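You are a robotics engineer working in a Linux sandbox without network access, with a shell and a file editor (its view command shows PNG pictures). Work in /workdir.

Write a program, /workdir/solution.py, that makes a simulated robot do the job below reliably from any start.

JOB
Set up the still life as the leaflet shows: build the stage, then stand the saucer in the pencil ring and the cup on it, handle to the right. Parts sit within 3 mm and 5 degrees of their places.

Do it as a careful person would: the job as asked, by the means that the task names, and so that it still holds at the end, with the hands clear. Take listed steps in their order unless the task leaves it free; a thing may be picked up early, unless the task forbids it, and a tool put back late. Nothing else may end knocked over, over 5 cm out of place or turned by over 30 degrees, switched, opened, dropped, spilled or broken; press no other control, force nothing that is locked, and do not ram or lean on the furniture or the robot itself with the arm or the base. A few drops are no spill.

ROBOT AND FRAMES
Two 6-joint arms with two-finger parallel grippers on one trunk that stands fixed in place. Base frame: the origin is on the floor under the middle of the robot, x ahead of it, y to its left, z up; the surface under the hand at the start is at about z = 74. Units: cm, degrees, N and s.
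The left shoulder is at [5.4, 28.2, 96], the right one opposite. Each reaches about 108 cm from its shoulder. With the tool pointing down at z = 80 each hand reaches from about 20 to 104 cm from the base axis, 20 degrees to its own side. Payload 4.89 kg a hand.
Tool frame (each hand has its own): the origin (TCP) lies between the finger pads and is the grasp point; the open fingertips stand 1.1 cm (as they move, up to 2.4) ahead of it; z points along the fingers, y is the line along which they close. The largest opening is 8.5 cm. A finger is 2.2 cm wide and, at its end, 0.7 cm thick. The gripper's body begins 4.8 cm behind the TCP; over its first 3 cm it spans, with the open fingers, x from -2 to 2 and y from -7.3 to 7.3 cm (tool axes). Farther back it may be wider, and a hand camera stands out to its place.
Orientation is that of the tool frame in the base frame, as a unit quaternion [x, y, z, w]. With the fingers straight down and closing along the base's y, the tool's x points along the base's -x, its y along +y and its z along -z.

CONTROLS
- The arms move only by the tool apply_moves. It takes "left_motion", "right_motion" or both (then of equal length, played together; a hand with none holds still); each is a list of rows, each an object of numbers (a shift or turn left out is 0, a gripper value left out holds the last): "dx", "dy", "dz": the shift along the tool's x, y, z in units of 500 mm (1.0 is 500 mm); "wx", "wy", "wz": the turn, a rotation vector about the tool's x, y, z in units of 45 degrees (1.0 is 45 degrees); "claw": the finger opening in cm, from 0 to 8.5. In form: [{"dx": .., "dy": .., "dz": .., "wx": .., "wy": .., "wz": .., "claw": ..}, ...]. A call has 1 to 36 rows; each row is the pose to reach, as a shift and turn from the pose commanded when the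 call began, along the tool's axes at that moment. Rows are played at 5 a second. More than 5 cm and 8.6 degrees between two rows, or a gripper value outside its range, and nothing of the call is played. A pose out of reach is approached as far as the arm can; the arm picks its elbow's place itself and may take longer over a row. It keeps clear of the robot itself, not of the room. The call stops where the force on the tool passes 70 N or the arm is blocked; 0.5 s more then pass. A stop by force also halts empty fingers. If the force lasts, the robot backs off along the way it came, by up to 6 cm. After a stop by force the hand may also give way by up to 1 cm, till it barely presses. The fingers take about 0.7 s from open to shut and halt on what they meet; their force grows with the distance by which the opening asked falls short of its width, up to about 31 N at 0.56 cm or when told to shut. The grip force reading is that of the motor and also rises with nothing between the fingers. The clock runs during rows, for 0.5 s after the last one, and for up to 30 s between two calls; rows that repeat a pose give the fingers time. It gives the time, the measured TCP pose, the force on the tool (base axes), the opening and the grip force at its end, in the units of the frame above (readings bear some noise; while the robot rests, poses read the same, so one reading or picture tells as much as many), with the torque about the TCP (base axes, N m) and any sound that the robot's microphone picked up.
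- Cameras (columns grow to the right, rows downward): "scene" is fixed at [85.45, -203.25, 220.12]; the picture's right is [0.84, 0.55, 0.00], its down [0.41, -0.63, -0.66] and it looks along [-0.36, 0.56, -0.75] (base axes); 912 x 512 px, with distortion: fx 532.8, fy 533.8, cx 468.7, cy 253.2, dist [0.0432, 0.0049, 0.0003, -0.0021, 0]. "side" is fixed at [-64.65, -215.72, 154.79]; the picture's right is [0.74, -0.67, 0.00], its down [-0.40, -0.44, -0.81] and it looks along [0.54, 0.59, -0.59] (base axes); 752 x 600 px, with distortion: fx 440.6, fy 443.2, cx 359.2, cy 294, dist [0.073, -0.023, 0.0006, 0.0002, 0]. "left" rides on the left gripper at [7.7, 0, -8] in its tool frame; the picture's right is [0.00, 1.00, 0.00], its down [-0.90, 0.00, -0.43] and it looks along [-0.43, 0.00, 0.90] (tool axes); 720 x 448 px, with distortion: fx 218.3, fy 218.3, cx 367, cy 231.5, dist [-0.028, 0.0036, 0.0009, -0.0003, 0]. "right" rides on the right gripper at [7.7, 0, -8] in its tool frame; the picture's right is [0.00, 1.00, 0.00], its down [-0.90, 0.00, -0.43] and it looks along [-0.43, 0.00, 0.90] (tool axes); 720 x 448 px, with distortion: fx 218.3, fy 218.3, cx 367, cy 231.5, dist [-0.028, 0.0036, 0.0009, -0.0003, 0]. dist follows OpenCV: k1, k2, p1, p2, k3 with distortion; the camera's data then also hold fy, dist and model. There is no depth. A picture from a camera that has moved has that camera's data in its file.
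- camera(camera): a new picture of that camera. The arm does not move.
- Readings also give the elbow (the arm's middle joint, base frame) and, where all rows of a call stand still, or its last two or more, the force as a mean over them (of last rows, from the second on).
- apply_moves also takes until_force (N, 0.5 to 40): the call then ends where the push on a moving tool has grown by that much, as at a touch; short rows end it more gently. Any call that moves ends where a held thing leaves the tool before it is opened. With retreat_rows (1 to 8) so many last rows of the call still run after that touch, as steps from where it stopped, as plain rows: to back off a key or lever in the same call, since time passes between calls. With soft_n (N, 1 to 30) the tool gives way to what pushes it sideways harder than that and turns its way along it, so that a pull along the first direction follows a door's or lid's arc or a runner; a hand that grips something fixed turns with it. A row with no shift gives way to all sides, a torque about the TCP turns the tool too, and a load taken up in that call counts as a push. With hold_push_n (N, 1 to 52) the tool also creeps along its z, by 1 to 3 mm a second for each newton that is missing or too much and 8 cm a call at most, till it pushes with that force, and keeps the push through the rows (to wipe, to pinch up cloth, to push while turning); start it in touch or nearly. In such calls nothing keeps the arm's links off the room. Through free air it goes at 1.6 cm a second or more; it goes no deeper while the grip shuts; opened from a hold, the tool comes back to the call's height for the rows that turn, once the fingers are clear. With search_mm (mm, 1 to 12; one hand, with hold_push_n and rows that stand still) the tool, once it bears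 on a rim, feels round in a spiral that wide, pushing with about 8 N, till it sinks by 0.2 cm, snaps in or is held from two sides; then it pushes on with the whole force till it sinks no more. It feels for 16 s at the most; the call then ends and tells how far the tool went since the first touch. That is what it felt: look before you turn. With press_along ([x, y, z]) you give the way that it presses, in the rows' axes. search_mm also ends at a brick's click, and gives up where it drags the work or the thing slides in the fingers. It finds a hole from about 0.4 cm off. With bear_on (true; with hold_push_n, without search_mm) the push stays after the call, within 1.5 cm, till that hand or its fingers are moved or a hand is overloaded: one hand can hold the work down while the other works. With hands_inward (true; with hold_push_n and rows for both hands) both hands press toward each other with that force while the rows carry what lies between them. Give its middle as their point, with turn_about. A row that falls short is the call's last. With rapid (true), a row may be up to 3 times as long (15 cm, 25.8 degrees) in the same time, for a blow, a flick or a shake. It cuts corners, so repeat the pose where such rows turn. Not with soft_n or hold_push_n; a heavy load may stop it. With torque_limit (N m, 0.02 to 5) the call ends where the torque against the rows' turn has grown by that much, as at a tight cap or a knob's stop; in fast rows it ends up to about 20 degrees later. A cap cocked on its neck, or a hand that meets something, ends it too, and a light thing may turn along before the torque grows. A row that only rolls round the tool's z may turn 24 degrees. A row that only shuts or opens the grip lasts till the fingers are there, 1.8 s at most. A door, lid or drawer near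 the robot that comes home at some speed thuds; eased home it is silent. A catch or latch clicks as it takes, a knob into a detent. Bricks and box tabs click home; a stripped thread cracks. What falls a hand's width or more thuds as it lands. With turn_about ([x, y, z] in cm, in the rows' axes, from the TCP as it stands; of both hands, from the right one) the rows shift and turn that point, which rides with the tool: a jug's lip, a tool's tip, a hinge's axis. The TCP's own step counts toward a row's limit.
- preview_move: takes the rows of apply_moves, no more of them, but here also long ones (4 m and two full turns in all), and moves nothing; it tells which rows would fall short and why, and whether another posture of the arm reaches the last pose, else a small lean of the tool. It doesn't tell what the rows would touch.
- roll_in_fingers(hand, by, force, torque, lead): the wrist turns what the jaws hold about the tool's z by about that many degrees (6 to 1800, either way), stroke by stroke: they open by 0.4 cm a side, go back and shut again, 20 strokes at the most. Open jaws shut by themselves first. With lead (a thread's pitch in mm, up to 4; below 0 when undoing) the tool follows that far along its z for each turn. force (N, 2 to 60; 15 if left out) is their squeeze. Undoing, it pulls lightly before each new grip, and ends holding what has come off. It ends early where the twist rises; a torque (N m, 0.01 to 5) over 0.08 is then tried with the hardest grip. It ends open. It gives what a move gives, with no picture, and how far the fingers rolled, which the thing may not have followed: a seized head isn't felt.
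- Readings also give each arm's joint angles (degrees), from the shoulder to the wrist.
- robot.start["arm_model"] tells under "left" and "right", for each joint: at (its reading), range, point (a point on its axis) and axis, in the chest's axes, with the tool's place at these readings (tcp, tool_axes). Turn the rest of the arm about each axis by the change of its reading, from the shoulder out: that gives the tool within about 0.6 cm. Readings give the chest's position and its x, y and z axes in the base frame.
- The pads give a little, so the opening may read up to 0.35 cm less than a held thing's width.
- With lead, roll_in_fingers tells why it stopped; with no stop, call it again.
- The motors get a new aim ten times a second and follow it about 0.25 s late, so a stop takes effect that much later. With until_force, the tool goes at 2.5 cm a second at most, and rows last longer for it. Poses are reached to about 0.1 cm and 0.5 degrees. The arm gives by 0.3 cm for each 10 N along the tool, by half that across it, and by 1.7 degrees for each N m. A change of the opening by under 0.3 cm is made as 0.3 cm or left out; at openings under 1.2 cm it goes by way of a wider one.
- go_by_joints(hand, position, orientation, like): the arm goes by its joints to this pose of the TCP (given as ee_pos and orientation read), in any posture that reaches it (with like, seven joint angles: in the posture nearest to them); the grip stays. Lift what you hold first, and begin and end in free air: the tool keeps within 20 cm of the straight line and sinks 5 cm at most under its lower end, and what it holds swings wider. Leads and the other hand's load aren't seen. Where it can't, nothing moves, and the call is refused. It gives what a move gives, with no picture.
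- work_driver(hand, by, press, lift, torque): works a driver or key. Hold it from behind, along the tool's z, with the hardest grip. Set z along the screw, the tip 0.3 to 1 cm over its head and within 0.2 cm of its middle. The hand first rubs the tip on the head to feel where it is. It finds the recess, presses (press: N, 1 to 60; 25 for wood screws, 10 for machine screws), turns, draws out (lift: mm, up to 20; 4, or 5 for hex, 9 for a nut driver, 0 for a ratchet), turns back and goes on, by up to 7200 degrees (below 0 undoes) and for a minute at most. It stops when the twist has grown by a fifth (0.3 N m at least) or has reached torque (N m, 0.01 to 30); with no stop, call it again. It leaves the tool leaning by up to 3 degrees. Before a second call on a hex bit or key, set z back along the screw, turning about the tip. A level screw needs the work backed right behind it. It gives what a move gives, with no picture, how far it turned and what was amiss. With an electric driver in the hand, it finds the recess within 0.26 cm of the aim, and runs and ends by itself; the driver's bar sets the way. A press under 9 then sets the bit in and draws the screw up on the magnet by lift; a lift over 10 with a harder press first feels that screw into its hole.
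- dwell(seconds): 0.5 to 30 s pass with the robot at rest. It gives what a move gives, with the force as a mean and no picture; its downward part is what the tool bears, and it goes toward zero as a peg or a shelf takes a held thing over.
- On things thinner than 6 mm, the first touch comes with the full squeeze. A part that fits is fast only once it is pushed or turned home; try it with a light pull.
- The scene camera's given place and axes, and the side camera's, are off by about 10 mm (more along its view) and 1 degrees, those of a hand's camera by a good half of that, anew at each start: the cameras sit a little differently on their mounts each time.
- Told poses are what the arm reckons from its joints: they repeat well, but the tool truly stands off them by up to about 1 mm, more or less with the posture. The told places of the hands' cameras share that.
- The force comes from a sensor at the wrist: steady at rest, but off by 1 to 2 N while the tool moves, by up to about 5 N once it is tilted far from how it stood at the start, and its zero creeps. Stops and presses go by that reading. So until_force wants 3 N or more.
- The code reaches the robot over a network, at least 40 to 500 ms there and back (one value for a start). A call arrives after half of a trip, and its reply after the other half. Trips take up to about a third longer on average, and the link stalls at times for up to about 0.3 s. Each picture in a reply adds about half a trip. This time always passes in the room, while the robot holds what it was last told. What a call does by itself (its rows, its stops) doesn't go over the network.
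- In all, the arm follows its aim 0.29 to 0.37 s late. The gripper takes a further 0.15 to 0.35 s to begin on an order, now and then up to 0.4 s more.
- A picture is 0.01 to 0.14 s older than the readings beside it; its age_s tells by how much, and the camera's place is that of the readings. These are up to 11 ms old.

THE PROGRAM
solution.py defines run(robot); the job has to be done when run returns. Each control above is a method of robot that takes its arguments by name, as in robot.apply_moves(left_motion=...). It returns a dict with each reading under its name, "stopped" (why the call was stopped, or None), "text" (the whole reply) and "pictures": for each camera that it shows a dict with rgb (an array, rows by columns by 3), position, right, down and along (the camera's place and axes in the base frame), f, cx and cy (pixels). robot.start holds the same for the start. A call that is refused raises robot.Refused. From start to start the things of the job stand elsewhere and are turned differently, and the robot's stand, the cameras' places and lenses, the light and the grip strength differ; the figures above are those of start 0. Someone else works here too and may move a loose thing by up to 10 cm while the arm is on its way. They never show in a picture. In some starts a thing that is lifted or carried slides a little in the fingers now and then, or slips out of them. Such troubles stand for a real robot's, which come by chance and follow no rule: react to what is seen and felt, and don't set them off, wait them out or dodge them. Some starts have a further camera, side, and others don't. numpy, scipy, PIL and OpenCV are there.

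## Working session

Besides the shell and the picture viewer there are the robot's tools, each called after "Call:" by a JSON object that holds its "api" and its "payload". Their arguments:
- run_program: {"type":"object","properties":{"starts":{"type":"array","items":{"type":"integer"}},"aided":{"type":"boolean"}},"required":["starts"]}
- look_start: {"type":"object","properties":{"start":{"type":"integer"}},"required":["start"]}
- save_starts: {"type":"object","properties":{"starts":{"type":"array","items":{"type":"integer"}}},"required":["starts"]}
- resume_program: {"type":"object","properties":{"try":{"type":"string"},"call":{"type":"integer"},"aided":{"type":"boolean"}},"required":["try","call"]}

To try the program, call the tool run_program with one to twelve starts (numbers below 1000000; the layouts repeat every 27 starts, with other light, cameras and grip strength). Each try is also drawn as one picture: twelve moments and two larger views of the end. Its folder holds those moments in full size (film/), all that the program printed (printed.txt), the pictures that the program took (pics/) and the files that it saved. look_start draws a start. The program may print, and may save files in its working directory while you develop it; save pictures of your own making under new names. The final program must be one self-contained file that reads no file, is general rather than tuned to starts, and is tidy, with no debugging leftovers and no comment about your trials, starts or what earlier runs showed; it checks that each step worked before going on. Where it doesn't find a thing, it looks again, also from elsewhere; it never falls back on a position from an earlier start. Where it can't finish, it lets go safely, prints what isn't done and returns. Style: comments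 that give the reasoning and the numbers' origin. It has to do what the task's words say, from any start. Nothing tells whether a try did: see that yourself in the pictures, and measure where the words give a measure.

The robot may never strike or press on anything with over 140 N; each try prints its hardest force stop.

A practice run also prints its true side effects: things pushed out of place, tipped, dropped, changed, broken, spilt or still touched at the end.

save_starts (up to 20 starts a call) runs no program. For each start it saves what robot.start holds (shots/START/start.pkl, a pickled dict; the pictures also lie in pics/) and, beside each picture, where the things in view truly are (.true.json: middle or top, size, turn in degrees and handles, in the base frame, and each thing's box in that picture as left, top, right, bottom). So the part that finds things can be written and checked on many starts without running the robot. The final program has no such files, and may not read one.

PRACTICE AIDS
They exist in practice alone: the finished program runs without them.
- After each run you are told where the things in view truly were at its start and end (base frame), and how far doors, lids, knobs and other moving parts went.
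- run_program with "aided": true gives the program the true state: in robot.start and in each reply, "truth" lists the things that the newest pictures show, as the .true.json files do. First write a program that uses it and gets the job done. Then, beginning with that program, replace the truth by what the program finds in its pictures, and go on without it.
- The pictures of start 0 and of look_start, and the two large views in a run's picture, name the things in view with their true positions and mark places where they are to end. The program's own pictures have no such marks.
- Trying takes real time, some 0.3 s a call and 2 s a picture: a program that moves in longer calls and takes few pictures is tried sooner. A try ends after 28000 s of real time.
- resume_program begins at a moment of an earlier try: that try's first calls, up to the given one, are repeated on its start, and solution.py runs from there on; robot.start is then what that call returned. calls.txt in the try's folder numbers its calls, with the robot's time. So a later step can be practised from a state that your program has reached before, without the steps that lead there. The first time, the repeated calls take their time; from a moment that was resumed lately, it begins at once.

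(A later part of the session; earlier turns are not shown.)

```bash
cd /workdir; cat src/a_shapes.py
```

```text
"""Set up the still life: build the stage, then stand the saucer and the cup on it.

The leaflet's steps are: 1 floor, 2 three posts, 3 orange back panel, 4 black side panel,
5 long cap rail, 6 short cap rail, 7 saucer in the ring, 8 cup with its handle to the right.

Every thing has a small model. It is found by its colour in the hand cameras' pictures and
then measured by fitting the model's edges; the cameras' mounts are calibrated on the stage
floor first. The floor is too wide for the jaws, so its first post serves as a handle to turn
it to face the robot, which makes the stage's right the robot's right. A carried part is
measured again over its place by both cameras, set in by feel and looked at afterwards.

Units are cm, degrees and N. A pose is a 4 x 4 matrix in the base frame.
"""
import itertools

import cv2
import numpy as np
from scipy.optimize import least_squares
from scipy.spatial.distance import cdist
from scipy.spatial.transform import Rotation

# ------------------------------------------------------------------------------- geometry

X, Y, Z = np.eye(3)
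ORIGIN = np.zeros(3)
RANDOM = np.random.default_rng(0)


def length(v):
    return np.linalg.norm(v, axis=-1)


def unit(v):
    v = np.asarray(v, float)
    return v / np.maximum(length(v), 1e-9)[..., None]


def frame(axes=None, at=ORIGIN):
    pose = np.eye(4)
    if axes is not None:
        pose[:3, :3] = axes
    pose[:3, 3] = at
    return pose


def shift(by):
    return frame(at=by)


def turn(rotvec, about=ORIGIN):
    """The motion that turns by a rotation vector, in degrees, about a point."""
    axes = rotations(np.array(rotvec, float))
    return frame(axes, about - axes @ about)


def inverse(pose):
    return frame(pose[:3, :3].T, -pose[:3, 3] @ pose[:3, :3])


def apply(pose, points):
    return np.asarray(points, float) @ pose[:3, :3].T + pose[:3, 3]


def place(pose):
    return pose[..., :3, 3]


def turn_between(a, b):
    """The rotation vector, in degrees and base axes, that turns pose a like pose b."""
    return Rotation.from_matrix(b[:3, :3] @ a[:3, :3].T).as_rotvec(degrees=True)


def swing(a, b):
    """The shortest rotation vector, in degrees, that takes direction a to direction b."""
    normal = np.cross(a, b)
    return unit(normal) * np.degrees(np.arctan2(length(normal), np.sum(a * b, -1)))[..., None]


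def yaw_of(pose):
    return np.degrees(np.arctan2(pose[1, 0], pose[0, 0]))


def tilt_of(pose):
    return length(swing(pose[:3, 2], Z))


def level(at, yaw):
    return shift(at) @ turn(Z * yaw)


def wrap(angle, period=360.0):
    return (angle + period / 2) % period - period / 2


def ring(count):
    """Level unit vectors all round."""
    angle = (np.arange(count) + 0.5) * 2 * np.pi / count
    return np.stack([np.cos(angle), np.sin(angle), 0 * angle], 1)


def spread(points, count):
    """So many of the points, each as far as possible from those before it."""
    chosen = [points[length(points - points.mean(0)).argmax()]]
    gap = np.full(len(points), np.inf)
    while len(chosen) < min(count, len(points)):
        gap = np.minimum(gap, length(points - chosen[-1]))
        chosen.append(points[gap.argmax()])
    return np.array(chosen)


def frames(axes, at):
    """Many poses at once."""
    poses = np.tile(np.eye(4), (len(at), 1, 1))
    poses[:, :3, :3], poses[:, :3, 3] = axes, at
    return poses


def rotations(rotvecs):
    return Rotation.from_rotvec(rotvecs, degrees=True).as_matrix()


def carried(poses, points):
    """Points of a frame at each of that frame's poses."""
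    return points @ poses[:, :3, :3].transpose(0, 2, 1) + place(poses)[:, None]


class Solids:
    """A set of boxes, each a pose and three half sizes, for clearances and lines of sight."""

    def __init__(self, boxes):
        # A box far under the room's floor keeps the arrays from being empty.
        boxes = list(boxes) or [(shift(-500 * Z), np.ones(3))]
        self.axes = np.hstack([pose[:3, :3] for pose, _ in boxes]).astype(np.float32)
        self.offset = np.array([place(pose) @ pose[:3, :3] for pose, _ in boxes], np.float32)
        self.half = np.array([half for _, half in boxes], np.float32)

    def local(self, points):
        points = np.asarray(points, np.float32)
        return (points @ self.axes).reshape(len(points), len(self.half), 3) - self.offset

    def distance(self, points):
        """From each point to the nearest box; below zero inside one."""
        flat = np.reshape(points, (-1, 3))
        out = np.empty(len(flat))
        for i in range(0, len(flat), 4000):
            x, y, z = np.moveaxis(np.abs(self.local(flat[i:i + 4000])) - self.half, -1, 0)
            outside = np.sqrt(sum(np.maximum(d, 0) ** 2 for d in (x, y, z)))
            out[i:i + 4000] = (outside + np.minimum(np.maximum(np.maximum(x, y), z), 0)).min(1)
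        return out.reshape(np.shape(points)[:-1])

    def hide(self, eye, points):
        """Which of the points have a box between them and the eye."""
        start = self.local(points)
        way = self.local([eye]) - start
        way[np.abs(way) < 1e-6] = 1e-6
        a, b = (-self.half - start) / way, (self.half - start) / way
        enter, leave = np.minimum(a, b).max(2), np.maximum(a, b).min(2)
        return ((enter < leave) & (leave > 0) & (enter < 1)).any(1)


# ----------------------------------------------------------------------- the things' models
# All sizes are the parts' own, measured in calibrated close views.

SPAN_X, SPAN_Y = 9.8, 7.8           # from the floor's middle to its sockets
POST_HEIGHT, TENON, PEG = 15.0, 1.6, 1.8
PANEL_HEIGHT, RAIL_HEIGHT = 14.8, 1.4
FLOOR_HEIGHT, BOARD_HEIGHT = 2.0, 1.2
PENCIL_RING = np.array([0.5, -1.25, 0.02])
SAUCER_WELL = 0.4                   # height of the saucer's well over its foot
BENCH_Z = 74.0                      # as the job states it; the calibration refines it


class Shape:
    """Boxes that fill a thing, and points on the edges that a camera sees of it.

    An edge point has a direction, the normals of the two faces that meet there and, for a
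    mark on a face, the side that is darker. A point on a tube has a radius instead: its two
    outlines depend on the eye, as do those of a wall that is turned about z.
    """

    def __init__(self, colour, width=0.0, opening=0.0, approach=0.0, depth=0.0):
        self.colour = colour
        self.width = width          # between the fingers
        self.opening = opening      # of the fingers as they come and go
        self.approach = approach    # their straight way onto the thing
        self.depth = depth          # the thing's straight way down into its place
        self.grasps = []            # tool pose at the pick, tool pose once it is held, cost
        self.entries = []           # a point that enters a mouth, and that mouth once it is home
        self.feel = np.vstack([ORIGIN, 0.14 * ring(5), 0.28 * ring(8)])    # where to try for it
        self.boxes = []
        self.edges = np.zeros((0, 5, 3))
        self.tubes = np.zeros((0, 8))
        self.wall = np.zeros((0, 2))
        self.hull = np.zeros((0, 3))
        self.patches = {}           # points that show a colour, where the hull will not do
        self.rests = [np.eye(4)]    # the ways in which it can lie on a level top
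        self.stands = [np.eye(4)]   # those in which it may be set aside, the best first
        self.twins = [np.eye(4)]    # turns that leave it the same
        self.doubles = [np.eye(4)]  # turns that leave it nearly the same

    @property
    def middle(self):
        return (self.hull.min(0) + self.hull.max(0)) / 2

    def half_turns(self, *axes):
        return [np.eye(4)] + [turn(180 * axis, self.middle) for axis in axes]

    def line(self, a, b, face, other=None, dark=ORIGIN, step=0.6):
        a, b = np.array(a, float), np.array(b, float)
        count = max(2, int(round(length(b - a) / step)))
        rest = [unit(b - a), face, face if other is None else other, dark]
        rows = [[a + (b - a) * (k + 1) / (count + 1)] + rest for k in range(count)]
        self.edges = np.concatenate([self.edges, rows])

    def block(self, low, high, edges=True, step=0.6):
        low, high = np.array(low, float), np.array(high, float)
        middle, half = (low + high) / 2, (high - low) / 2
        self.boxes.append((shift(middle), half))
        for along, u, v in ((X, Y, Z), (Y, Z, X), (Z, X, Y)):
            for su, sv in itertools.product((-1, 1), repeat=2):
                centre, reach = middle + (su * u + sv * v) * half, along * half
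                count = 2 + int(length(reach) / 0.8)
                self.hull = np.vstack([self.hull, np.linspace(centre - reach, centre + reach, count)])
                if edges:
                    self.line(centre - reach, centre + reach, su * u, sv * v,
                              step=min(step, max(0.3, length(reach) / 4)))

    def oblong(self, x0, x1, y0, y1, dark_inside, step):
        """A rectangular mark on the face z = 0."""
        corners = np.array([[x0, y0, 0], [x1, y0, 0], [x1, y1, 0], [x0, y1, 0]])
        for a, b in zip(corners, np.roll(corners, -1, 0)):
            inward = np.cross(Z, unit(b - a))
            self.line(a, b, Z, dark=inward if dark_inside else -inward, step=step)

    def hole(self, centre, radius, face):
        rows = [[centre + radius * out, np.cross(Z, out), face, face, -out] for out in ring(10)]
        self.edges = np.concatenate([self.edges, rows])

    def tube(self, points, radius, inner_outline=True):
        points = np.array(points, float)
        rows = np.c_[points, unit(np.gradient(points, axis=0, edge_order=2)),
                     np.tile([radius, inner_outline], (len(points), 1))]
        self.tubes = np.vstack([self.tubes, rows])

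    def drum(self, radius, z0, z1):
        """An upright cylinder, filled by four boxes that make an octagon."""
        half = np.array([0.95 * radius, 0.39 * radius, (z1 - z0) / 2])
        self.boxes += [(level(Z * (z0 + z1) / 2, yaw), half) for yaw in (0, 45, 90, 135)]
        self.hull = np.vstack([self.hull] + [radius * ring(20) + z * Z for z in (z0, z1)])

    def grasp(self, at, pad, azimuth, tilt, cost, roll=0.0, skew=0.0):
        """A way to hold the thing, with a point of it `pad` cm up from the fingertips.

        The tool is tilted about the line along which the fingers close, and rolled across it.
        A skew leans the fingers against the faces that they close on, to reach farther.
        """
        base = level(at, azimuth) @ turn(roll * X)
        tool = turn(tilt * Y) @ DOWN @ shift((pad - fingertip(self.width)) * Z)
        lift = (self.opening / 2 + 0.4) * abs(np.sin(np.radians(skew)))
        self.grasps.append((shift(lift * Z) @ base @ turn(skew * X) @ tool, base @ tool,
                            cost + (tilt / 30) ** 2 + abs(skew)))

    def drop_seams(self):
        """Forget the edges at which two of the boxes join flush."""
        point, _, face, other, _ = np.moveaxis(self.edges, 1, 0)
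        solids, across = Solids(self.boxes), 0.05 * (face - other)
        covered = np.minimum(solids.distance(point + across), solids.distance(point - across))
        self.edges = self.edges[covered > -0.01]

    def outline(self, eye):
        """The edges that face an eye: point, direction, side, kind (all in the thing's frame).

        The side points out of the thing at an OUTLINE and to the darker side at a MARK.
        """
        point, along, face, other, dark = np.moveaxis(self.edges, 1, 0)
        sight = unit(eye - point)
        a, b = (face * sight).sum(1), (other * sight).sum(1)
        is_mark = dark.any(1)
        kind = np.where(is_mark, MARK, np.where((a > 0) & (b > 0), CREASE, OUTLINE))
        side = np.where(is_mark[:, None], dark, face + other)
        seen = np.where(is_mark, a > 0.2, (a > 0) | (b > 0))
        parts = [(point[seen], along[seen], side[seen], kind[seen])]
        centre, along, radius = self.tubes[:, :3], self.tubes[:, 3:6], self.tubes[:, 6:7]
        across = np.cross(along, unit(eye - centre))
        for sign in (-1, 1):
            side = sign * unit(across)
            outward = (side * centre)[:, :2].sum(1) > 0
            seen = (length(across) > 0.3) & (outward | (self.tubes[:, 7] > 0))
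            parts.append(((centre + radius * side)[seen], along[seen], side[seen],
                          np.full(seen.sum(), OUTLINE)))
        if len(self.wall):
            parts += self.wall_outline(eye)
        return [np.concatenate(column) for column in zip(*parts)]

    def wall_outline(self, eye):
        """Where the line of sight grazes the turned wall, on either side."""
        r, z = self.wall.T
        slope = np.gradient(r, z)
        cosine = (r + slope * (eye[2] - z)) / max(length(eye[:2]), 1e-6)
        seen = np.abs(cosine) < 0.95
        r, z, slope = r[seen, None], z[seen, None], slope[seen, None]
        parts = []
        for sign in (-1, 1):
            angle = np.arctan2(eye[1], eye[0]) + sign * np.arccos(cosine[seen])
            out = np.stack([np.cos(angle), np.sin(angle), 0 * angle], 1)
            point, normal = r * out + z * Z, unit(out - slope * Z)
            parts.append((point, unit(np.cross(normal, eye - point)), normal,
                          np.full(len(point), OUTLINE)))
        return parts


MARK, OUTLINE, CREASE = range(3)
# Back left (where both walls meet), back right, front left; x is the stage's right, y its back.
SOCKETS = np.array([[-SPAN_X, SPAN_Y, 0], [SPAN_X, SPAN_Y, 0], [-SPAN_X, -SPAN_Y, 0]])


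def board_shape():
    """The work board, from the middle of its top, with the posts' rack and the two stands."""
    shape = Shape("grey")
    shape.block([-43, -16, -BOARD_HEIGHT], [43, 16, 0], step=1.5)
    shape.edges = shape.edges[shape.edges[:, 0, 2] == 0]
    shape.block([-41.5, 7.9, 0], [-22.5, 12.1, 2.1], edges=False)
    shape.block([27.5, 11.3, 0], [34.5, 14.7, 2.2], edges=False)
    shape.block([-21.7, -8.5, 0], [-18.3, -1.5, 2.2], edges=False)
    return shape


def backdrop_shape():
    """The room behind the board that is left to the shirt and the leaning leaflet."""
    shape = Shape("any")
    shape.block([-52, 22, -BOARD_HEIGHT], [17, 30, 8.5], edges=False)
    shape.block([-52, 30, -BOARD_HEIGHT], [-4, 45, 26], edges=False)
    shape.block([-4, 30, -BOARD_HEIGHT], [17, 45, 9], edges=False)
    return shape


def floor_shape():
    """The stage floor, from the middle of its top, with its sheet of paper and its sockets."""
    shape = Shape("brown")
    shape.block([-11.5, -9.5, -FLOOR_HEIGHT], [11.5, 9.5, 0], step=0.9)
    shape.edges = shape.edges[shape.edges[:, 0, 2] > -FLOOR_HEIGHT]
    shape.oblong(-8.04, 9.04, -8.79, 6.29, False, 0.7)
    for x, y, _ in SOCKETS:
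        shape.oblong(x - 0.72, x + 0.72, y - 0.72, y + 0.72, True, 0.5)
    # The wood shows at three sides of the paper; at the front it is too narrow to be sure of.
    corners = np.array([[-1, -1, 0], [-1, 1, 0], [1, 1, 0], [1, -1, 0]]) * [10.8, 8.8, 0]
    shape.patches["brown"] = np.linspace(corners[:-1], corners[1:], 9).reshape(-1, 3)
    shape.patches["white"] = PENCIL_RING + np.clip(2 * ring(24), -1, 1) * [8.3, 7.3, 0]
    shape.doubles = shape.half_turns(Z)
    return shape


def post_shape():
    """A post, from its lower shoulder, with a groove 0.5 wide in each face."""
    shape = Shape("pine", width=2.4, opening=4.0, approach=7.0, depth=TENON)
    shape.block([-1.2, -1.2, 0], [1.2, 1.2, POST_HEIGHT], step=0.7)
    shape.block([-0.68, -0.68, -TENON], [0.68, 0.68, 0])
    shape.drop_seams()
    for face, sign in itertools.product((X, Y, -X, -Y), (-1, 1)):
        across = sign * np.cross(Z, face)
        lip = 1.2 * face + 0.25 * across
        shape.line(lip, lip + POST_HEIGHT * Z, face, dark=-across, step=0.9)
    shape.block([-0.26, -0.26, POST_HEIGHT], [0.26, 0.26, POST_HEIGHT + PEG], edges=False)
    shape.tube(np.outer(POST_HEIGHT + np.linspace(0.5, 1.5, 5), Z), 0.375)
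    shape.rests = shape.stands = [turn(90 * X)]
    shape.twins = [turn(yaw * Z) for yaw in (0, 90, 180, 270)]
    shape.doubles = shape.half_turns(X)
    shape.entries = [(-TENON * Z, ORIGIN)]
    for azimuth, tilt in itertools.product(range(0, 360, 90), range(-75, 76, 15)):
        shape.grasp(12.7 * Z, 1.8, azimuth, tilt, 0)
        shape.grasp(11.5 * Z, 0.5, azimuth, tilt, 3)    # the tips stay off the ground if it lies
    return shape


def panel_shape(width, colour):
    """A panel, from the middle of its lower edge."""
    shape = Shape(colour, width=0.4, opening=2.4, approach=4.5, depth=POST_HEIGHT)
    shape.block([-width / 2, -0.2, 0], [width / 2, 0.2, PANEL_HEIGHT])
    shape.rests = shape.stands = [turn(90 * X)]
    shape.twins = shape.half_turns(X, Y, Z)
    # A groove leaves 1 mm beyond the panel's end and 0.5 mm to either side of it.
    shape.entries = [(end * width / 2, end * (width / 2 - 0.12) + POST_HEIGHT * Z) for end in (X, -X)]
    shape.feel = np.outer([0, 0.06, -0.06, 0.12, -0.12, 0.18, -0.18, 0.03, -0.03], Y)
    for azimuth, tilt, skew in itertools.product((0, 180), range(-45, 46, 5), range(-16, 17, 2)):
        shape.grasp((PANEL_HEIGHT - 1.5) * Z, 0.8 if skew else 1.6, azimuth, tilt, 0, skew=skew)
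    return shape


def rail_shape(span, lap_below):
    """A cap rail, from the middle of its underside; its half lap is at the -x end."""
    shape = Shape("brown", width=2.4, opening=3.5, approach=3.0, depth=PEG)
    z0, z1 = (0, RAIL_HEIGHT / 2) if lap_below else (RAIL_HEIGHT / 2, RAIL_HEIGHT)
    shape.block([1.2 - span, -1.2, 0], [span + 1.2, 1.2, RAIL_HEIGHT])
    shape.block([-1.2 - span, -1.2, z0], [1.2 - span, 1.2, z1])
    shape.drop_seams()
    for x, low, high in ((span, 0, RAIL_HEIGHT), (-span, z0, z1)):
        shape.hole(x * X + high * Z, 0.45, Z)
        shape.hole(x * X + low * Z, 0.45, -Z)
    shape.rests = [turn(roll * X) for roll in (0, 35, 90)]   # flat, on the board's edge, on its side
    shape.stands += [turn(90 * X), turn(-90 * X)]
    shape.doubles = shape.half_turns(X, Y, Z)
    shape.entries = [(x * X + z * Z, x * X + PEG * Z) for x, z in ((span, 0), (-span, z0))]
    for part, azimuth, tilt, skew in itertools.product(
            np.linspace(-0.8, 0.8, 9), (0, 180), range(-45, 46, 15), range(-15, 16, 5)):
        # The lower corner of a tilted fingertip, too, stays 0.25 over the underside.
        height = 0.25 + 1.1 * abs(np.sin(np.radians(tilt)))
        shape.grasp([part * span, 0, height], 0, azimuth, tilt, 12 * part ** 2, skew=skew)
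    return shape


def saucer_shape():
    """The saucer, from the middle of its foot."""
    shape = Shape("white", width=0.3, opening=1.4, approach=3.0)
    shape.drum(3.0, 0, 1.0)
    shape.drum(5.8, 1.4, 1.8)
    shape.tube(5.83 * ring(72) + 1.92 * Z, 0.13, inner_outline=False)
    shape.twins = [turn(yaw * Z) for yaw in range(0, 360, 15)]
    # It is wider than the jaws, so they take its rim, lying along the wall's slope of 35 degrees.
    for azimuth, sign in itertools.product(range(0, 360, 15), (1, -1)):
        shape.grasp(apply(turn(azimuth * Z), [0, -4.9 * sign, 1.25]), 0, azimuth, 0, 0, roll=53 * sign)
    return shape


CUP_WALL = np.array([[1.55, 0], [1.58, 0.6], [2.1, 1.05], [2.6, 1.7], [2.9, 2.7], [3.03, 4.0],
                     [3.06, 5.2]])
CUP_HANDLE = np.array([[3.4, 0, 4.45], [3.8, 0, 4.55], [4.2, 0, 4.55], [4.6, 0, 4.42],
                       [4.92, 0, 4.15], [5.1, 0, 3.78], [5.12, 0, 3.38], [4.95, 0, 3.0],
                       [4.65, 0, 2.7], [4.27, 0, 2.48], [3.87, 0, 2.32], [3.45, 0, 2.17]])


def cup_shape():
    """The cup, from the middle of its foot; the handle points along x."""
    shape = Shape("stone", width=6.1, opening=7.8, approach=5.0, depth=1.0)
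    shape.drum(1.55, 0, 1.4)
    shape.drum(2.75, 1.4, 4.9)
    shape.block([3.0, -0.15, 2.2], [5.2, 0.15, 4.6], edges=False)
    heights = np.arange(1.1, 4.8, 0.3)
    shape.wall = np.c_[np.interp(heights, CUP_WALL[:, 1], CUP_WALL[:, 0]), heights]
    shape.tube(2.92 * ring(48) + 5.06 * Z, 0.15)
    shape.tube(CUP_HANDLE, 0.29)
    shape.hull = np.vstack([r * ring(16) + z * Z for r, z in CUP_WALL[[0, 3, 4, 6]]] + [CUP_HANDLE])
    # On its side it rolls until the handle touches the ground.
    shape.rests += [turn(tilt * X) @ turn(roll * Z) for tilt in (60, 82) for roll in (-30, 210)]
    shape.doubles = [turn(yaw * Z) for yaw in range(0, 360, 8)]
    for azimuth, tilt in itertools.product(range(0, 360, 10), range(-75, 76, 15)):
        if abs(wrap(azimuth, 180)) <= 50:   # the fingers stay off the handle
            shape.grasp(4.0 * Z, 1.4, azimuth, tilt, (wrap(azimuth, 180) / 50) ** 2)
    return shape


class Thing:
    """A thing of the job. Its pose is None for as long as it has not been found."""

    def __init__(self, name, shape):
        self.name, self.shape, self.pose = name, shape, None

    @property
    def at(self):
        return place(self.pose)

    @property
    def middle(self):
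        return apply(self.pose, self.shape.middle)

    @property
    def hull(self):
        return apply(self.pose, self.shape.hull)

    def boxes(self):
        if self.pose is None:
            return []
        return [(self.pose @ local, half) for local, half in self.shape.boxes]


def solids_of(things):
    return Solids(box for thing in things for box in thing.boxes())


class Trouble(Exception):
    """A step did not work out; it may be tried again from a new look."""
```

```bash
cd /workdir; cat src/f_job.py
```

```text
# -------------------------------------------------------------------------------- the job

STAGGER = 1.0   # a part with two ends to enter leads by this much with the first


class Builder(Surveyor):
    """Takes the parts to their places."""

    def grasp(self, arm, part, tool, hold):
        """Close the fingers on a part, after a last look that it is still there."""
        scene, shape = self.scene, part.shape
        before, back = part.pose, shift(-shape.approach * Z)
        self.park(self.other(arm))
        self.grip(arm, shape.opening)
        self.travel(arm, tool @ back)
        views = [self.view(arm)]
        quality, = fit([Body([part], 0.15, 0.03, 0.5, 1.0)], views, scene)
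        if quality < 0.25 or pose_error(part.pose, before, shape)[0] > 1 or has_gone(part, views, scene):
            part.pose = before
            self.update(views)
            raise Trouble(f"the {part.name} is not where it was")
        tool = part.pose @ inverse(before) @ tool
        self.move(arm, tool @ back, 1.0)
        if not self.move(arm, tool, 0.5, until_force=8) or effort(arm.pose, tool) < 0.6:
            self.grip(arm, 0)
            if shape.width / 2 - 0.3 < arm.gap < shape.width + 0.6:
                arm.load, arm.hold = part, hold
                return
            self.grip(arm, shape.opening)
        self.move(arm, arm.pose @ back, 1.0)
        raise Trouble(f"the fingers missed the {part.name}")

    def pick(self, arm, part, tool, hold):
        self.grasp(arm, part, tool, hold)
        if self.move(arm, shift(RISE * Z) @ arm.pose, 0.5, until_force=30):
            self.release(arm)
            raise Trouble(f"the {part.name} does not come free")

    def release(self, arm):
        shape, arm.load = arm.load.shape, None
        self.grip(arm, shape.opening)
        self.move(arm, arm.pose @ shift(-shape.approach * Z), 1.0)

    def align(self, arm, pose, point, tolerance):
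        """Bring the load to a pose, and one point of it finely so.

        The arm moves in steps of a mm and half a degree. Slight turns about the point make
        these steps fall otherwise, until the readings have the point where it belongs.
        """
        aim = apply(pose, point)
        for attempt in range(10):
            stir = turn(RANDOM.uniform(-0.4, 0.4, 3) * (attempt > 1), aim)
            self.move(arm, stir @ pose @ inverse(arm.hold), 0.8)
            error = (apply(arm.load.pose, point) - aim) @ pose[:3, :3]
            if (np.abs(error[:2]) < tolerance).all():
                break

    def measure_load(self, arm, views):
        """Measure the load and the stage in the same views, and so against each other."""
        scene, part = self.scene, arm.load
        self.find_stage(views)
        told, results = part.pose, []
        for double in part.shape.doubles if part in (scene.long_rail, scene.short_rail) else [np.eye(4)]:
            part.pose = told @ double
            quality, = fit([Body([part], 0.35, 0.5, 4, 3, centre=place(arm.pose))], views, scene)
            results.append((quality, part.pose))
        quality, part.pose = max(results, key=lambda result: result[0])
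        if quality < 0.3:
            part.pose = told
            raise Trouble(f"the {part.name} does not sit in the fingers as it did")
        # A post has play in its socket, so each may lean and be turned a little.
        posts = [Body([post], 0.04, 0.02, 0.3, 1.5, centre=post.at) for post in scene.mounted[:3]]
        fit([Body([part], 0.2, 0.2, 2, 2), Body([scene.floor], 0.2, 0.03, 0, 0.5), *posts], views, scene, snap=False)
        arm.hold = inverse(arm.pose) @ part.pose

    def hover(self, arm, seat):
        """Hold the load over its seat, where the other hand's camera helps to measure it."""
        scene, part = self.scene, arm.load
        up = shift((part.shape.depth + HOVER) * Z)
        for _ in range(3):
            goal = scene.floor.pose @ seat
            tool = goal @ inverse(arm.hold)
            self.travel(arm, up @ tool)
            points = [apply(shift(z * Z) @ goal, mouth) for _, mouth in part.shape.entries for z in (0.3, 1.5, HOVER)]
            points = np.array(points) if points else spread(part.hull, 12)
            views = self.look(self.other(arm), points, 2, (15, 28), (20, 60), through=[part],
                              keep_clear=[tool, tool @ shift(-part.shape.approach * Z)])
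            self.measure_load(arm, views + [self.view(arm)])
            if pose_error(part.pose, up @ scene.floor.pose @ seat, part.shape)[0] < 1.5:
                return
            self.park(self.other(arm))
        raise Trouble(f"the {part.name} does not come to rest over its place")

    def enter(self, arm, goal):
        """Feel the load's ends into their mouths, one after the other.

        Returns the goal, shifted to where the mouths proved to be.
        """
        scene, part = self.scene, arm.load
        points, mouths = (np.array(column) for column in zip(*part.shape.entries))
        mouths = apply(goal, mouths)
        pose = goal
        if len(points) > 1:
            for mouth in mouths:
                post = min(scene.posts, key=lambda post: length(post.at - mouth))
                socket = min(SOCKETS, key=lambda at: length(apply(scene.floor.pose, at) - mouth))
                upright = pose_error(post.pose, scene.floor.pose @ shift(socket), post.shape)[1]
                mouth[:] = apply(post.pose @ inverse(upright), mouth)
            pose = turn(swing(goal[:3, :3] @ (points[1] - points[0]), mouths[1] - mouths[0] + STAGGER * Z)) @ goal
        found, tolerance = ORIGIN, np.array([0.06, 0.02 if part.shape.width < 1 else 0.06])
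        for point, mouth in zip(points, mouths):
            for offset in found + part.shape.feel @ goal[:3, :3].T:
                pose = shift(mouth + offset + 0.3 * Z - apply(pose, point)) @ pose
                self.align(arm, pose, point, tolerance)
                start, force = arm.pose, arm.force
                stopped = self.move(arm, shift(-0.65 * Z) @ start, 0.1, until_force=4)
                if not stopped and (arm.force - force)[2] < 3:
                    found = offset
                    break
                self.move(arm, start, 0.3)
            else:
                self.move(arm, shift(HOVER * Z + STAGGER * Z) @ arm.pose, 0.5)
                raise Trouble(f"the {part.name} does not go in")
        return shift(found) @ goal

    def set_in(self, arm, seat):
        """Take the load to a seat on the floor, lower it until it is home, and let go."""
        scene, part = self.scene, arm.load
        self.hover(arm, seat)
        goal = scene.floor.pose @ seat
        if part.shape.entries:
            goal = self.enter(arm, goal)
            self.move(arm, shift(max(part.shape.depth - 1.2, 0.5) * Z) @ goal @ inverse(arm.hold), 0.2, until_force=15)
        else:
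            self.align(arm, shift(0.7 * Z) @ goal, ORIGIN, 0.04)
        # Fast to just over home, then slowly, since a stop takes effect 0.3 s late.
        for left, step, force in ((0.7, 0.5, 20), (-0.35, 0.1, 8 if part.shape.entries else 3)):
            down = part.at[2] - goal[2, 3] - left
            if down > 0.1 and self.move(arm, shift(-down * Z) @ arm.pose, step, until_force=force):
                break
        if part.at[2] - goal[2, 3] > 0.5:
            self.move(arm, shift((goal[2, 3] + part.shape.depth + HOVER - part.at[2]) * Z) @ arm.pose, 0.5)
            raise Trouble(f"the {part.name} does not go home")
        self.release(arm)

    def check(self, part, goal_tolerance):
        """Look at a part that has been set down, and count it as done if it is in its place."""
        scene = self.scene
        views = [self.view(arm) for arm in self.arms]
        _, quality = fit([Body(scene.stage(), 0.2, 0.03, 0, 0.5), Body([part], 0.25, 0.1, 1, 3)], views, scene)
        goal = min((pose_error(part.pose, goal, part.shape) for goal in scene.goals(part)), key=lambda result: result[0])[1]
        off = length(part.middle - apply(goal, part.shape.middle))
        turned = tilt_of(part.pose) if part is scene.saucer else length(turn_between(part.pose, goal))
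        print(f"the {part.name} is {10 * off:.1f} mm and {turned:.1f} degrees from its place")
        if quality < 0.25 or off > goal_tolerance or turned > 4:
            raise Trouble(f"the {part.name} is not in its place")
        scene.mounted.append(part)

    def set_aside(self, arm, spots):
        """Lay the load down on the first of the spots that suits the way in which it is held."""
        part = arm.load
        tools = np.reshape(spots, (-1, 4, 4)) @ inverse(arm.hold)
        cost = setting_strain(Room(self.scene, arm), part.shape, shift(0.3 * Z) @ tools) + 0.3 * np.arange(len(tools))
        if not np.isfinite(cost).any():
            raise Trouble(f"there is no spot on which to lay the {part.name}")
        tool = tools[cost.argmin()]
        self.park(self.other(arm))
        self.travel(arm, shift(HOVER * Z) @ tool)
        self.move(arm, shift(-0.4 * Z) @ tool, 0.2, until_force=3)
        self.release(arm)

    def restage(self, part):
        """Lay a part that cannot go to its place in one go to where it can."""
        scene, pose, spots = self.scene, part.pose, free_spots(self.scene, part)
        handy = []
        for part.pose in spots[:20]:
            if plan_move(scene, self.arms, part, scene.goals(part)):
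                handy.append(part.pose)
        part.pose = pose
        plan = plan_move(scene, self.arms, part, handy) or plan_move(scene, self.arms, part, spots)
        if not plan:
            raise Trouble(f"the {part.name} lies where the fingers cannot take it")
        arm, tool, hold, spot = plan
        self.pick(arm, part, tool, hold)
        self.set_aside(arm, [spot])

    def mount(self, part):
        scene = self.scene
        self.inspect(part)
        plan = plan_move(scene, self.arms, part, scene.goals(part))
        if not plan:
            self.restage(part)
            return
        arm, tool, hold, goal = plan
        seat = inverse(scene.floor.pose) @ goal
        self.pick(arm, part, tool, hold)
        for tries_left in (2, 1, 0):
            try:
                self.set_in(arm, seat)
                break
            except Trouble as trouble:
                if not (tries_left and arm.load):
                    raise
                print("once more:", trouble)
        self.check(part, 0.4 if part.shape.entries else 0.2)

    def turn_floor(self):
        """Slide and turn the floor by its first post until it faces the robot."""
        scene, floor, post = self.scene, self.scene.floor, self.scene.mounted[0]
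        end = None
        for _ in range(4):
            path = floor_path(scene, self.arms[1])
            if path is None or effort(floor.pose, path[-1] if end is None else end) < 2:
                return
            end, strokes = path[-1], []
            for arm in self.arms:
                room = Room(scene, arm, without=[post])
                for tool, hold, cost in zip(*ways_to_pick(scene, arm, post)):
                    if tool[2, 2] < -0.8:
                        tools = path @ inverse(floor.pose) @ tool
                        count = 3 * np.argmin(np.r_[np.isfinite(room.strain(tools[::3], post.shape.opening, back=post.shape.approach)), False]) - 2
                        count = len(tools) if count > len(tools) - 3 else count
                        strokes.append((count - 3 * cost + 30 * (count == len(tools)), arm, tools[:count], inverse(hold)))
            if not strokes:
                return
            _, arm, tools, hold = max(strokes, key=lambda stroke: stroke[0])
            self.grasp(arm, post, tools[0], hold)
            start = arm.pose
            stopped = self.play(arm, tools @ inverse(tools[0]) @ start)
            # The tenon has 3 degrees of play. A turn each way leaves the floor in its middle.
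            last = arm.pose
            for angle in () if stopped else (3.5, -3.5, 0):
                self.move(arm, turn(angle * Z, post.at) @ last, 0.6)
            floor.pose = level(apply(arm.pose @ inverse(start), floor.at) * [1, 1, 0] + floor.at * Z,
                               yaw_of(arm.pose @ inverse(start) @ floor.pose))
            self.release(arm)
            views = self.look_at(arm, floor, 2, (24, 34), (45, 80))
            fit([Body([floor], 0.6, 0.03, 0, 3), Body([post], 0.3, 0.1, 1, 2)], views, scene)

    def let_go(self):
        """Lay down what the hands hold, and take them clear."""
        for arm in self.arms:
            try:
                if arm.load:
                    self.set_aside(arm, free_spots(self.scene, arm.load))
            except Trouble:
                if arm.load:
                    self.move(arm, shift((BENCH_Z - arm.load.hull[:, 2].min()) * Z) @ arm.pose, 0.3, until_force=4)
                    self.release(arm)
        for arm in self.arms:
            self.park(arm)

    def attempt(self, step, done, tries):
        for _ in range(tries):
            try:
                step()
                if done():
                    return True
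            except Trouble as trouble:
                print("trouble:", trouble)
                self.let_go()
        return False

    def build(self):
        scene = self.scene
        self.survey()
        for part in scene.parts:
            if not self.attempt(lambda: self.mount(part), lambda: part in scene.mounted, 5):
                return
            if len(scene.mounted) == 1:
                self.attempt(self.turn_floor, lambda: True, 3)


def run(robot):
    builder = Builder(robot)
    try:
        builder.build()
        builder.let_go()
    except Trouble as trouble:
        print("giving up:", trouble)
    missing = [part.name for part in builder.scene.loose()]
    print("not in place: " + ", ".join(missing) if missing else "the still life is set up")
```

```bash
cd /workdir; cat src/b_arms.py src/d_planning.py
```

```text
# ----------------------------------------------------------------------------------- arms
# Link lengths and joint ranges are those of robot.start["arm_model"].

UPPER_ARM, FOREARM, WRIST_OFFSET, WRIST_LINK, HAND_LENGTH = 42.5, 39.2, 13.4, 10.0, 24.2
MOST_STRETCH = UPPER_ARM + FOREARM - 0.9    # leaves the elbow bent by 17 degrees
DOWN = frame(np.diag([-1.0, 1.0, -1.0]))
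OPEN = 8.5


def fingertip(gap):
    """How far the fingertips stand ahead of the TCP: 1.1 when open, 2.4 when nearly shut."""
    return np.sqrt(5.7 ** 2 - (gap / 2 - 0.5) ** 2) - 3.25


def hand_spheres(gap):
    """Spheres (x, y, z, radius) in the tool frame that cover the gripper and its camera."""
    y, tip = gap / 2, fingertip(gap)
    finger = [(x, y + 0.37, tip - back, 0.37) for x in (-0.8, 0, 0.8) for back in (0.3, 1.0)]
    finger += [(x, y + 0.6, tip - back, 0.6) for x in (-0.6, 0.6) for back in (1.7, 2.5, 3.3)]
    finger += [(x, y + 1.2, tip - 4.4, 1.0) for x in (-1.0, 1.0)]
    for part in np.linspace(0, 1, 4):
        outer = (1 - part) * np.array([y + 2.2, tip - 5.1]) + part * np.array([5.8, -7.8])
        finger += [(x, *outer, 1.0) for x in (-0.5, 0.5)]
    finger += [(1.0, y / 2 + 1.3, -5.2, 1.2), (-1.0, y / 2 + 1.3, -5.2, 1.2), (0, 4.6, -8.6, 1.7)]
    finger = np.array(finger)
    body = [(0, 0, -6.9, 2.1), (0, 0, -9.8, 4.0), (0, 0, -13, 4.2), (0, 0, -17, 4.4),
            (0, 0, -21, 4.6), (0, 0, -25.5, 4.8), (5, 0, -11.5, 1.8), (8.3, 0, -9.3, 2.8)]
    return np.vstack([finger, finger * [1, -1, 1, 1], body])


def tool_pose(at, yaw=0.0, lean=(0.0, 0.0)):
    """The tool pointing down, turned by yaw, its tip then swung toward base x and y by lean."""
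    return shift(at) @ turn([lean[1], -lean[0], 0]) @ turn(Z * yaw) @ DOWN


class Arm:
    """One arm: its kinematics, its latest readings and what it holds."""

    def __init__(self, name, start):
        self.name = name
        self.side = 1 if name == "left" else -1
        self.base = np.add(start["chest position"], start["arm_model"][name]["point"][0])
        self.load = None        # the thing in the fingers
        self.hold = None        # its pose in the tool frame
        self.read(start)
        self.lens = Lens(start["pictures"][name])
        self.camera = inverse(self.pose) @ told_pose(start["pictures"][name])
        self.mount = np.eye(4)  # from the camera's told pose to its true one
        self.grey = None        # the work board's colour as this camera shows it

    def read(self, reply):
        axes = Rotation.from_quat(reply[self.name + "_orientation"]).as_matrix()
        self.pose = frame(axes, reply[self.name + "_ee_pos"])
        self.gap = float(np.clip(reply[self.name + "_finger_gap"], 0, OPEN))
        self.force = np.array(reply[self.name + "_wrist_force"])
        self.torque = np.array(reply[self.name + "_ft_torque"])
        if self.load:
            self.load.pose = self.pose @ self.hold

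    def posture(self, poses):
        """The joints for tool poses, with the elbow up and the wrist as it starts."""
        x, z = poses[:, :3, 0], poses[:, :3, 2]
        hand = place(poses) - HAND_LENGTH * z - self.base
        sideways = np.arcsin(np.minimum(1, WRIST_OFFSET / length(hand[:, :2])))
        heading = np.arctan2(hand[:, 1], hand[:, 0]) + self.side * sideways
        ahead = np.stack([np.cos(heading), np.sin(heading), 0 * heading], 1)
        left = np.cross(Z, ahead)
        link = unit(np.cross(z, left))
        wrist = hand - WRIST_LINK * link
        out, up = (wrist * ahead).sum(1), wrist[:, 2]
        stretch = np.hypot(out, up)
        bend = np.arccos(np.clip((stretch ** 2 - UPPER_ARM ** 2 - FOREARM ** 2)
                                 / (2 * UPPER_ARM * FOREARM), -1, 1))
        lift = np.arctan2(out, up) - np.arctan2(FOREARM * np.sin(bend),
                                                UPPER_ARM + FOREARM * np.cos(bend))
        elbow = UPPER_ARM * (np.sin(lift)[:, None] * ahead + np.cos(lift)[:, None] * Z)
        return dict(
            stretch=stretch, outward=self.side * left,
            hand=hand + self.base, wrist=wrist + self.base, elbow=elbow + self.base,
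            pitch=np.degrees(lift + bend + np.arctan2(link[:, 2], (link * ahead).sum(1))),
            slant=np.degrees(np.arcsin(np.clip((z * left).sum(1), -1, 1))),
            roll=self.side * np.degrees(np.arctan2((np.cross(link, x) * z).sum(1),
                                                   -(link * x).sum(1))))

    def reaches(self, poses, slack=0.0):
        """Which poses lie well inside the joints' ranges and away from the wrist's lock."""
        q = self.posture(np.reshape(poses, (-1, 4, 4)))
        return ((q["stretch"] < MOST_STRETCH + 0.5 * slack) & (q["stretch"] > 22)
                & (np.abs(q["roll"]) < 166 + 6 * slack) & (np.abs(q["slant"]) < 62 + 6 * slack)
                & (q["pitch"] > -50) & (q["pitch"] < 255))

    def spheres(self, poses, gap):
        """Centres (pose, sphere, xyz) and radii that cover the whole arm; the camera is last."""
        poses = np.reshape(poses, (-1, 4, 4))
        q = self.posture(poses)
        knuckle = q["wrist"] + WRIST_OFFSET * q["outward"]
        inward = -13.8 * q["outward"]   # the upper arm runs inside the forearm
        links = [(q["hand"], q["wrist"], (0.4, 0.75, 1.1), 4.7),
                 (q["wrist"], knuckle, (0.35, 0.7, 1.03), 4.7),
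                 (knuckle, q["elbow"], np.linspace(0.14, 1, 7), 4.8),
                 (q["elbow"], q["elbow"] + inward, (0.1, 0.55), 6.5),
                 (q["elbow"] + inward, self.base + inward, (0, 0.2, 0.4), 6.5)]
        centres = [a + part * (b - a) for a, b, parts, _ in links for part in parts]
        radii = [radius for _, _, parts, radius in links for _ in parts]
        hand = hand_spheres(gap)
        return (np.concatenate([np.stack(centres, 1), carried(poses, hand[:, :3])], 1),
                np.r_[radii, hand[:, 3]])

    def line(self, a, b, step=3.0):
        """Poses from a to b, rolling the way round that the last joint allows."""
        sway = swing(a[:3, 2], b[:3, 2])
        twist = turn_between(turn(sway) @ a, b) @ b[:3, 2]
        for roll in (twist, twist - np.copysign(360, twist)):
            count = int(max(1, np.ceil(length(place(b) - place(a)) / step),
                            np.ceil(np.hypot(length(sway), roll) / min(7.5, 3 * step))))
            part = np.linspace(0, 1, count + 1)[:, None]
            poses = frames(rotations(part * sway) @ a[:3, :3] @ rotations(part * roll * Z),
                           place(a) + part * (place(b) - place(a)))
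            if np.abs(np.diff(self.posture(poses)["roll"])).max() < 180:
                break
        return poses[1:]


def told_pose(picture):
    axes = np.column_stack([picture["right"], picture["down"], picture["along"]])
    return frame(Rotation.from_matrix(axes).as_matrix(), picture["position"])


# ------------------------------------------------------------------------------- planning

MARGIN = 1.5    # kept from all things on a free way
RISE = 3.5      # lifts a thing out of its stand or rack, which are 2.2 high
HOVER = 2.6     # over the mouth of its place; that clears the pegs beside a panel


def effort(a, b):
    """How long a way it is from pose a to the poses b, with 5 degrees counting as a cm."""
    cosine = ((a[..., :3, :3] * b[..., :3, :3]).sum((-1, -2)) - 1) / 2
    return length(place(b) - place(a)) + np.degrees(np.arccos(np.clip(cosine, -1, 1))) / 5


class Room:
    """What one arm has to keep clear of: the scene, and the other arm at some of its poses."""

    def __init__(self, scene, arm, without=(), other=None, other_poses=()):
        self.scene, self.arm = scene, arm
        things = [t for t in scene.known() if t is not arm.load and t not in without]
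        self.solids = Solids([scene.wall(), *(box for thing in things for box in thing.boxes())])
        self.centres, self.radii = np.array([-500 * Z]), np.ones(1)
        if other:
            centres, radii = other.spheres(np.array([other.pose, *other_poses]), other.gap)
            self.centres, self.radii = centres.reshape(-1, 3), np.tile(radii, len(centres))

    def gaps(self, poses, gap):
        """The least room round the fingers, and round the rest of the arm, at each pose."""
        centres, radii = self.arm.spheres(poses, gap)
        between = (cdist(centres.reshape(-1, 3), self.centres) - self.radii).min(1) - 2
        # The larger spheres model the arm more roughly, so they get more to spare.
        room = np.minimum(self.solids.distance(centres), between.reshape(centres.shape[:2]))
        room -= 1.1 * radii + 0.7 * (radii > 4.5)
        return room[:, radii < 0.9].min(1), room[:, radii > 0.9].min(1)

    def clearance(self, poses):
        room = np.minimum(*self.gaps(poses, self.arm.gap))
        if self.arm.load:
            hull = apply(self.arm.hold, self.arm.load.shape.hull)
            room = np.minimum(room, self.solids.distance(carried(poses, hull)).min(1) - 0.5)
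        return room

    def strain(self, poses, gap, back=0.0, up=0.0):
        """How awkward each pose is, with a straight way back or up from it; inf if barred."""
        cost = np.zeros(len(poses))
        for part in np.linspace(0, 1, 4 if back or up else 1):
            moved = shift(part * up * Z) @ poses @ shift(-part * back * Z)
            cost[~self.arm.reaches(moved)] = np.inf
            live = np.isfinite(cost)
            if live.any():
                fingers, rest = self.gaps(moved[live], gap)
                q = self.arm.posture(moved[live])
                here = (0.3 / (np.abs(fingers) + 0.3) + 1.5 / (np.abs(rest) + 0.5) + (q["roll"] / 150) ** 8
                        + (q["slant"] / 50) ** 4 + (q["stretch"] / MOST_STRETCH) ** 30)
                cost[live] = np.where(np.minimum(fingers, rest) > 0, np.maximum(cost[live], here), np.inf)
        return cost

    def within_reach(self, pose):
        """The pose, drawn toward the shoulder as far as the arm's length asks."""
        for _ in range(5):
            excess = self.arm.posture(pose[None])["stretch"][0] - (MOST_STRETCH - 2)
            pose = shift(unit((self.arm.base - place(pose)) * [1, 1, 0]) * max(excess, 0)) @ pose
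        return pose

    def route(self, goal, step=3.0):
        """The shortest clear one of many ways to a pose, as a list of straight legs, or None."""
        start = self.arm.pose
        if not self.arm.reaches(goal, slack=1)[0]:
            return None
        first, last = self.clearance(np.array([start, goal]))

        def legs_by(stops):
            legs = [self.arm.line(a, b, step) for a, b in zip(stops, stops[1:])]
            poses = np.concatenate(legs)
            # Near the ends the room is what it is; it has to widen on the way out and in.
            done = np.cumsum(effort(np.concatenate([[start], poses[:-1]]), poses))
            need = np.minimum(MARGIN, np.minimum(first + 0.1 * done, last + 0.1 * (done[-1] - done)))
            if self.arm.reaches(poses, slack=1).all() and (self.clearance(poses) > need - 0.3).all():
                return legs
            return None

        def detour():
            size = RANDOM.uniform(2, 26)

            def aside(pose):
                by = size * (RANDOM.normal(size=3) * [0.35, 0.35, 0] + RANDOM.uniform(0, 1.1) * Z)
                return shift(by) @ pose @ shift(-RANDOM.uniform(0, size / 3) * Z)

            between = tool_pose((place(start) + place(goal)) / 2, RANDOM.uniform(-150, 150))
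            stops = [aside(pose) for pose, chance in ((start, 0.75), (between, 0.25), (goal, 0.75))
                     if RANDOM.random() < chance]
            return np.array([start, *stops, goal])

        direct = legs_by([start, goal])
        if direct:
            return direct
        for stops in sorted((detour() for _ in range(250)), key=lambda s: effort(s[:-1], s[1:]).sum()):
            legs = len(stops) > 2 and legs_by([start, *map(self.within_reach, stops[1:-1]), goal])
            if legs:
                return legs
        return None

    def viewpoints(self, points, screens, earlier, distances, elevations):
        """Tool poses from which the camera sees the points in a new way, the best first."""
        arm, count, centre = self.arm, 4000, points.mean(0)
        way = rotations(RANDOM.uniform(0, 360, (count, 1)) * Z) @ rotations(
            -RANDOM.uniform(*elevations, (count, 1)) * Y) @ X
        # The points come into that part of the picture which the fingers leave free.
        aim = unit(RANDOM.uniform([-0.55, -0.5, 1], [0.2, 0.5, 1], (count, 3)))
        axes = rotations(RANDOM.uniform(-180, 180, (count, 1)) * Z) @ DOWN[:3, :3]
        axes = rotations(swing((axes @ aim[..., None])[..., 0], -way)) @ axes
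        eyes = centre + way * RANDOM.uniform(*distances, (count, 1))
        poses = frames(axes, eyes - axes @ place(arm.camera))
        worth = -effort(arm.pose, poses) / 150 - 0.6 * (1 + axes[:, 2, 2])
        if earlier:
            apart = np.min([length(swing(unit(view.eye - centre), way)) for view in earlier], 0)
            moved = np.min([effort(view.told, poses @ arm.camera) for view in earlier], 0)
            worth += np.minimum(apart, 70) / 70 + np.minimum(moved, 50) / 100
        worth[~arm.reaches(poses, slack=-2)] = -np.inf
        order = np.argsort(-worth)[:min(700, np.isfinite(worth).sum())]
        if not len(order):
            return []
        # The hand stays over all that may lie about unseen: the cup, or else a standing post.
        lost = any(part.pose is None for part in self.scene.parts[:5])
        centres, radii = arm.spheres(poses[order], arm.gap)
        high = (centres[..., 2] - radii).min(1) > BENCH_Z + (21 if lost else 8)
        order = order[high & (self.clearance(poses[order]) > MARGIN + 0.3)][:200]
        hand = hand_spheres(arm.gap)[:-2]
        depth = arm.lens.depth_of(apply(inverse(arm.camera), hand[:, :3]), hand[:, 3] + 0.3)
        for i in order:
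            seen = arm.lens.shows(apply(inverse(poses[i] @ arm.camera), points), depth)
            along = np.clip(unit(points - eyes[i]) @ (self.centres - eyes[i]).T,
                            0, length(points - eyes[i])[:, None])
            nearest = eyes[i] + along[..., None] * unit(points - eyes[i])[:, None]
            seen &= (length(nearest - self.centres) > self.radii).all(1)
            worth[i] += 3 * (seen & ~screens.hide(eyes[i], points)).mean()
        return poses[order[np.argsort(-worth[order])][:6]]


def setting_strain(room, shape, tools):
    """How awkward it is to set a thing down, let go and draw back, at each of the tool poses."""
    cost = room.strain(tools, shape.width, up=shape.depth + HOVER + 0.5)
    live = np.isfinite(cost)
    cost[live] += room.strain(tools[live], shape.opening, back=shape.approach)
    return cost


def ways_to_pick(scene, arm, thing):
    """The grasps that an arm can make on a thing where it lies: tool poses, holds and costs."""
    shape = thing.shape
    picks, holds, cost = (np.array(column) for column in zip(*shape.grasps))
    picks = thing.pose @ picks
    room = Room(scene, arm, without=[thing])
    for gap, back, up in ((shape.opening, shape.approach, 0), (shape.width, 0, RISE)):
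        live = np.isfinite(cost)
        cost[live] += room.strain(picks[live], gap, back, up)
    # Behind the pads, the hand has to be clear of the thing itself.
    hand = hand_spheres(shape.width)
    hand = hand[hand[:, 3] > 0.9]
    live = np.isfinite(cost) & (solids_of([thing]).distance(carried(picks, hand[:, :3])) > hand[:, 3]).all(1)
    return picks[live], holds[live], cost[live] + max(0, -arm.side * thing.at[1]) / 6


def plan_move(scene, arms, thing, goals):
    """The best way to take a thing to one of the goals, or None: arm, tool pose, hold, goal."""
    best, least = None, np.inf
    for arm in arms:
        picks, holds, cost = ways_to_pick(scene, arm, thing)
        room = Room(scene, arm, without=[thing])
        for goal in goals:
            total = cost + effort(thing.pose, goal) / 12
            total[total > least] = np.inf
            live = np.isfinite(total)
            if live.any():
                total[live] += setting_strain(room, thing.shape, goal @ holds[live])
                if total.min() < least:
                    least, i = total.min(), total.argmin()
                    best = arm, picks[i], inverse(holds[i]), goal
    return best


def free_spots(scene, thing):
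    """Poses in which the thing lies on the board with room all round it, the nearest first."""
    shape, spots = thing.shape, []
    others = Solids(box for t in scene.known() if t not in (thing, scene.bench)
                    for box in t.boxes()[t is scene.board:])
    for _ in range(600):
        index = RANDOM.integers(len(shape.stands))
        lying = turn(RANDOM.uniform(0, 360) * Z) @ shape.stands[index] @ shift(-shape.middle)
        at = [RANDOM.uniform(-36, 36), RANDOM.uniform(-13, 7), -apply(lying, shape.hull)[:, 2].min()]
        pose = scene.board.pose @ shift(at) @ lying
        room = others.distance(apply(pose, shape.hull)).min()
        if room > 1.5 and (np.abs(apply(shift(at) @ lying, shape.hull)[:, :2]) < [44, 17]).all():
            spots.append((effort(thing.pose, pose) / 4 - min(room, 5) + 10 * index, pose))
    return [pose for _, pose in sorted(spots, key=lambda spot: spot[0])]


def floor_path(scene, arm):
    """Poses along which the floor slides and turns until it faces the robot, or None.

    It ends near the board's front: a panel is held 33 cm over the bench as it enters its
    grooves, and at that height the arm that brings the back panel reaches no farther.
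    """
    floor, board = scene.floor, scene.board.pose
    others = Solids(scene.board.boxes()[1:] + [box for part in scene.loose() for box in part.boxes()])
    rim = floor.shape.hull[floor.shape.hull[:, 2] == 0] - 0.6 * Z
    at_first = others.distance(apply(floor.pose, rim)).min()
    best, least = None, np.inf
    for _ in range(1000):
        angle = wrap(yaw_of(board) - yaw_of(floor.pose))
        if abs(angle) > 120 and RANDOM.random() < 0.4:
            angle -= np.copysign(360, angle)
        pivot, end = apply(board, RANDOM.uniform([[-8, -11, 0], [-5, -9.5, 0]], [[8, 7, 0], [10, -2, 0]]))
        shares = np.sort(np.clip(RANDOM.uniform(-0.5, 1.5, 2), 0, 1))
        knots = np.c_[np.array([floor.at, pivot, pivot, end])[:, :2], angle * np.r_[0, shares, 1]]
        # A degree of turn takes a socket 0.22 cm along.
        done = np.r_[0, np.cumsum(length(np.diff(knots, axis=0) * [1, 1, 0.22]) + 1e-6)]
        over = level(end, yaw_of(board)) @ shift([0, SPAN_Y, 34.5]) @ turn(-35 * arm.side * Y) @ DOWN
        spare = MOST_STRETCH - arm.posture(over[None])["stretch"][0]
        overhang = -6.5 - apply(inverse(board), end)[1]
        cost = done[-1] / 10 + max(0, 2 - spare) ** 2 + 0.7 * max(0, overhang)
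        if cost > least:
            continue
        x, y, yaw = (np.interp(np.linspace(0, done[-1], int(done[-1] / 0.6) + 2), done, k) for k in knots.T)
        poses = frames(rotations(np.outer(yaw, Z)) @ floor.pose[:3, :3], np.c_[x, y, 0 * x + floor.at[2]])
        room = others.distance(carried(poses[::-3], rim)).min(1)
        cost += 4 * max(0, min(1.5, at_first) - room.min()) + 0.6 * max(0, 4.5 - room[0])
        if cost < least and room.min() > min(0.5, at_first - 0.1):
            best, least = poses, cost
    return best
```

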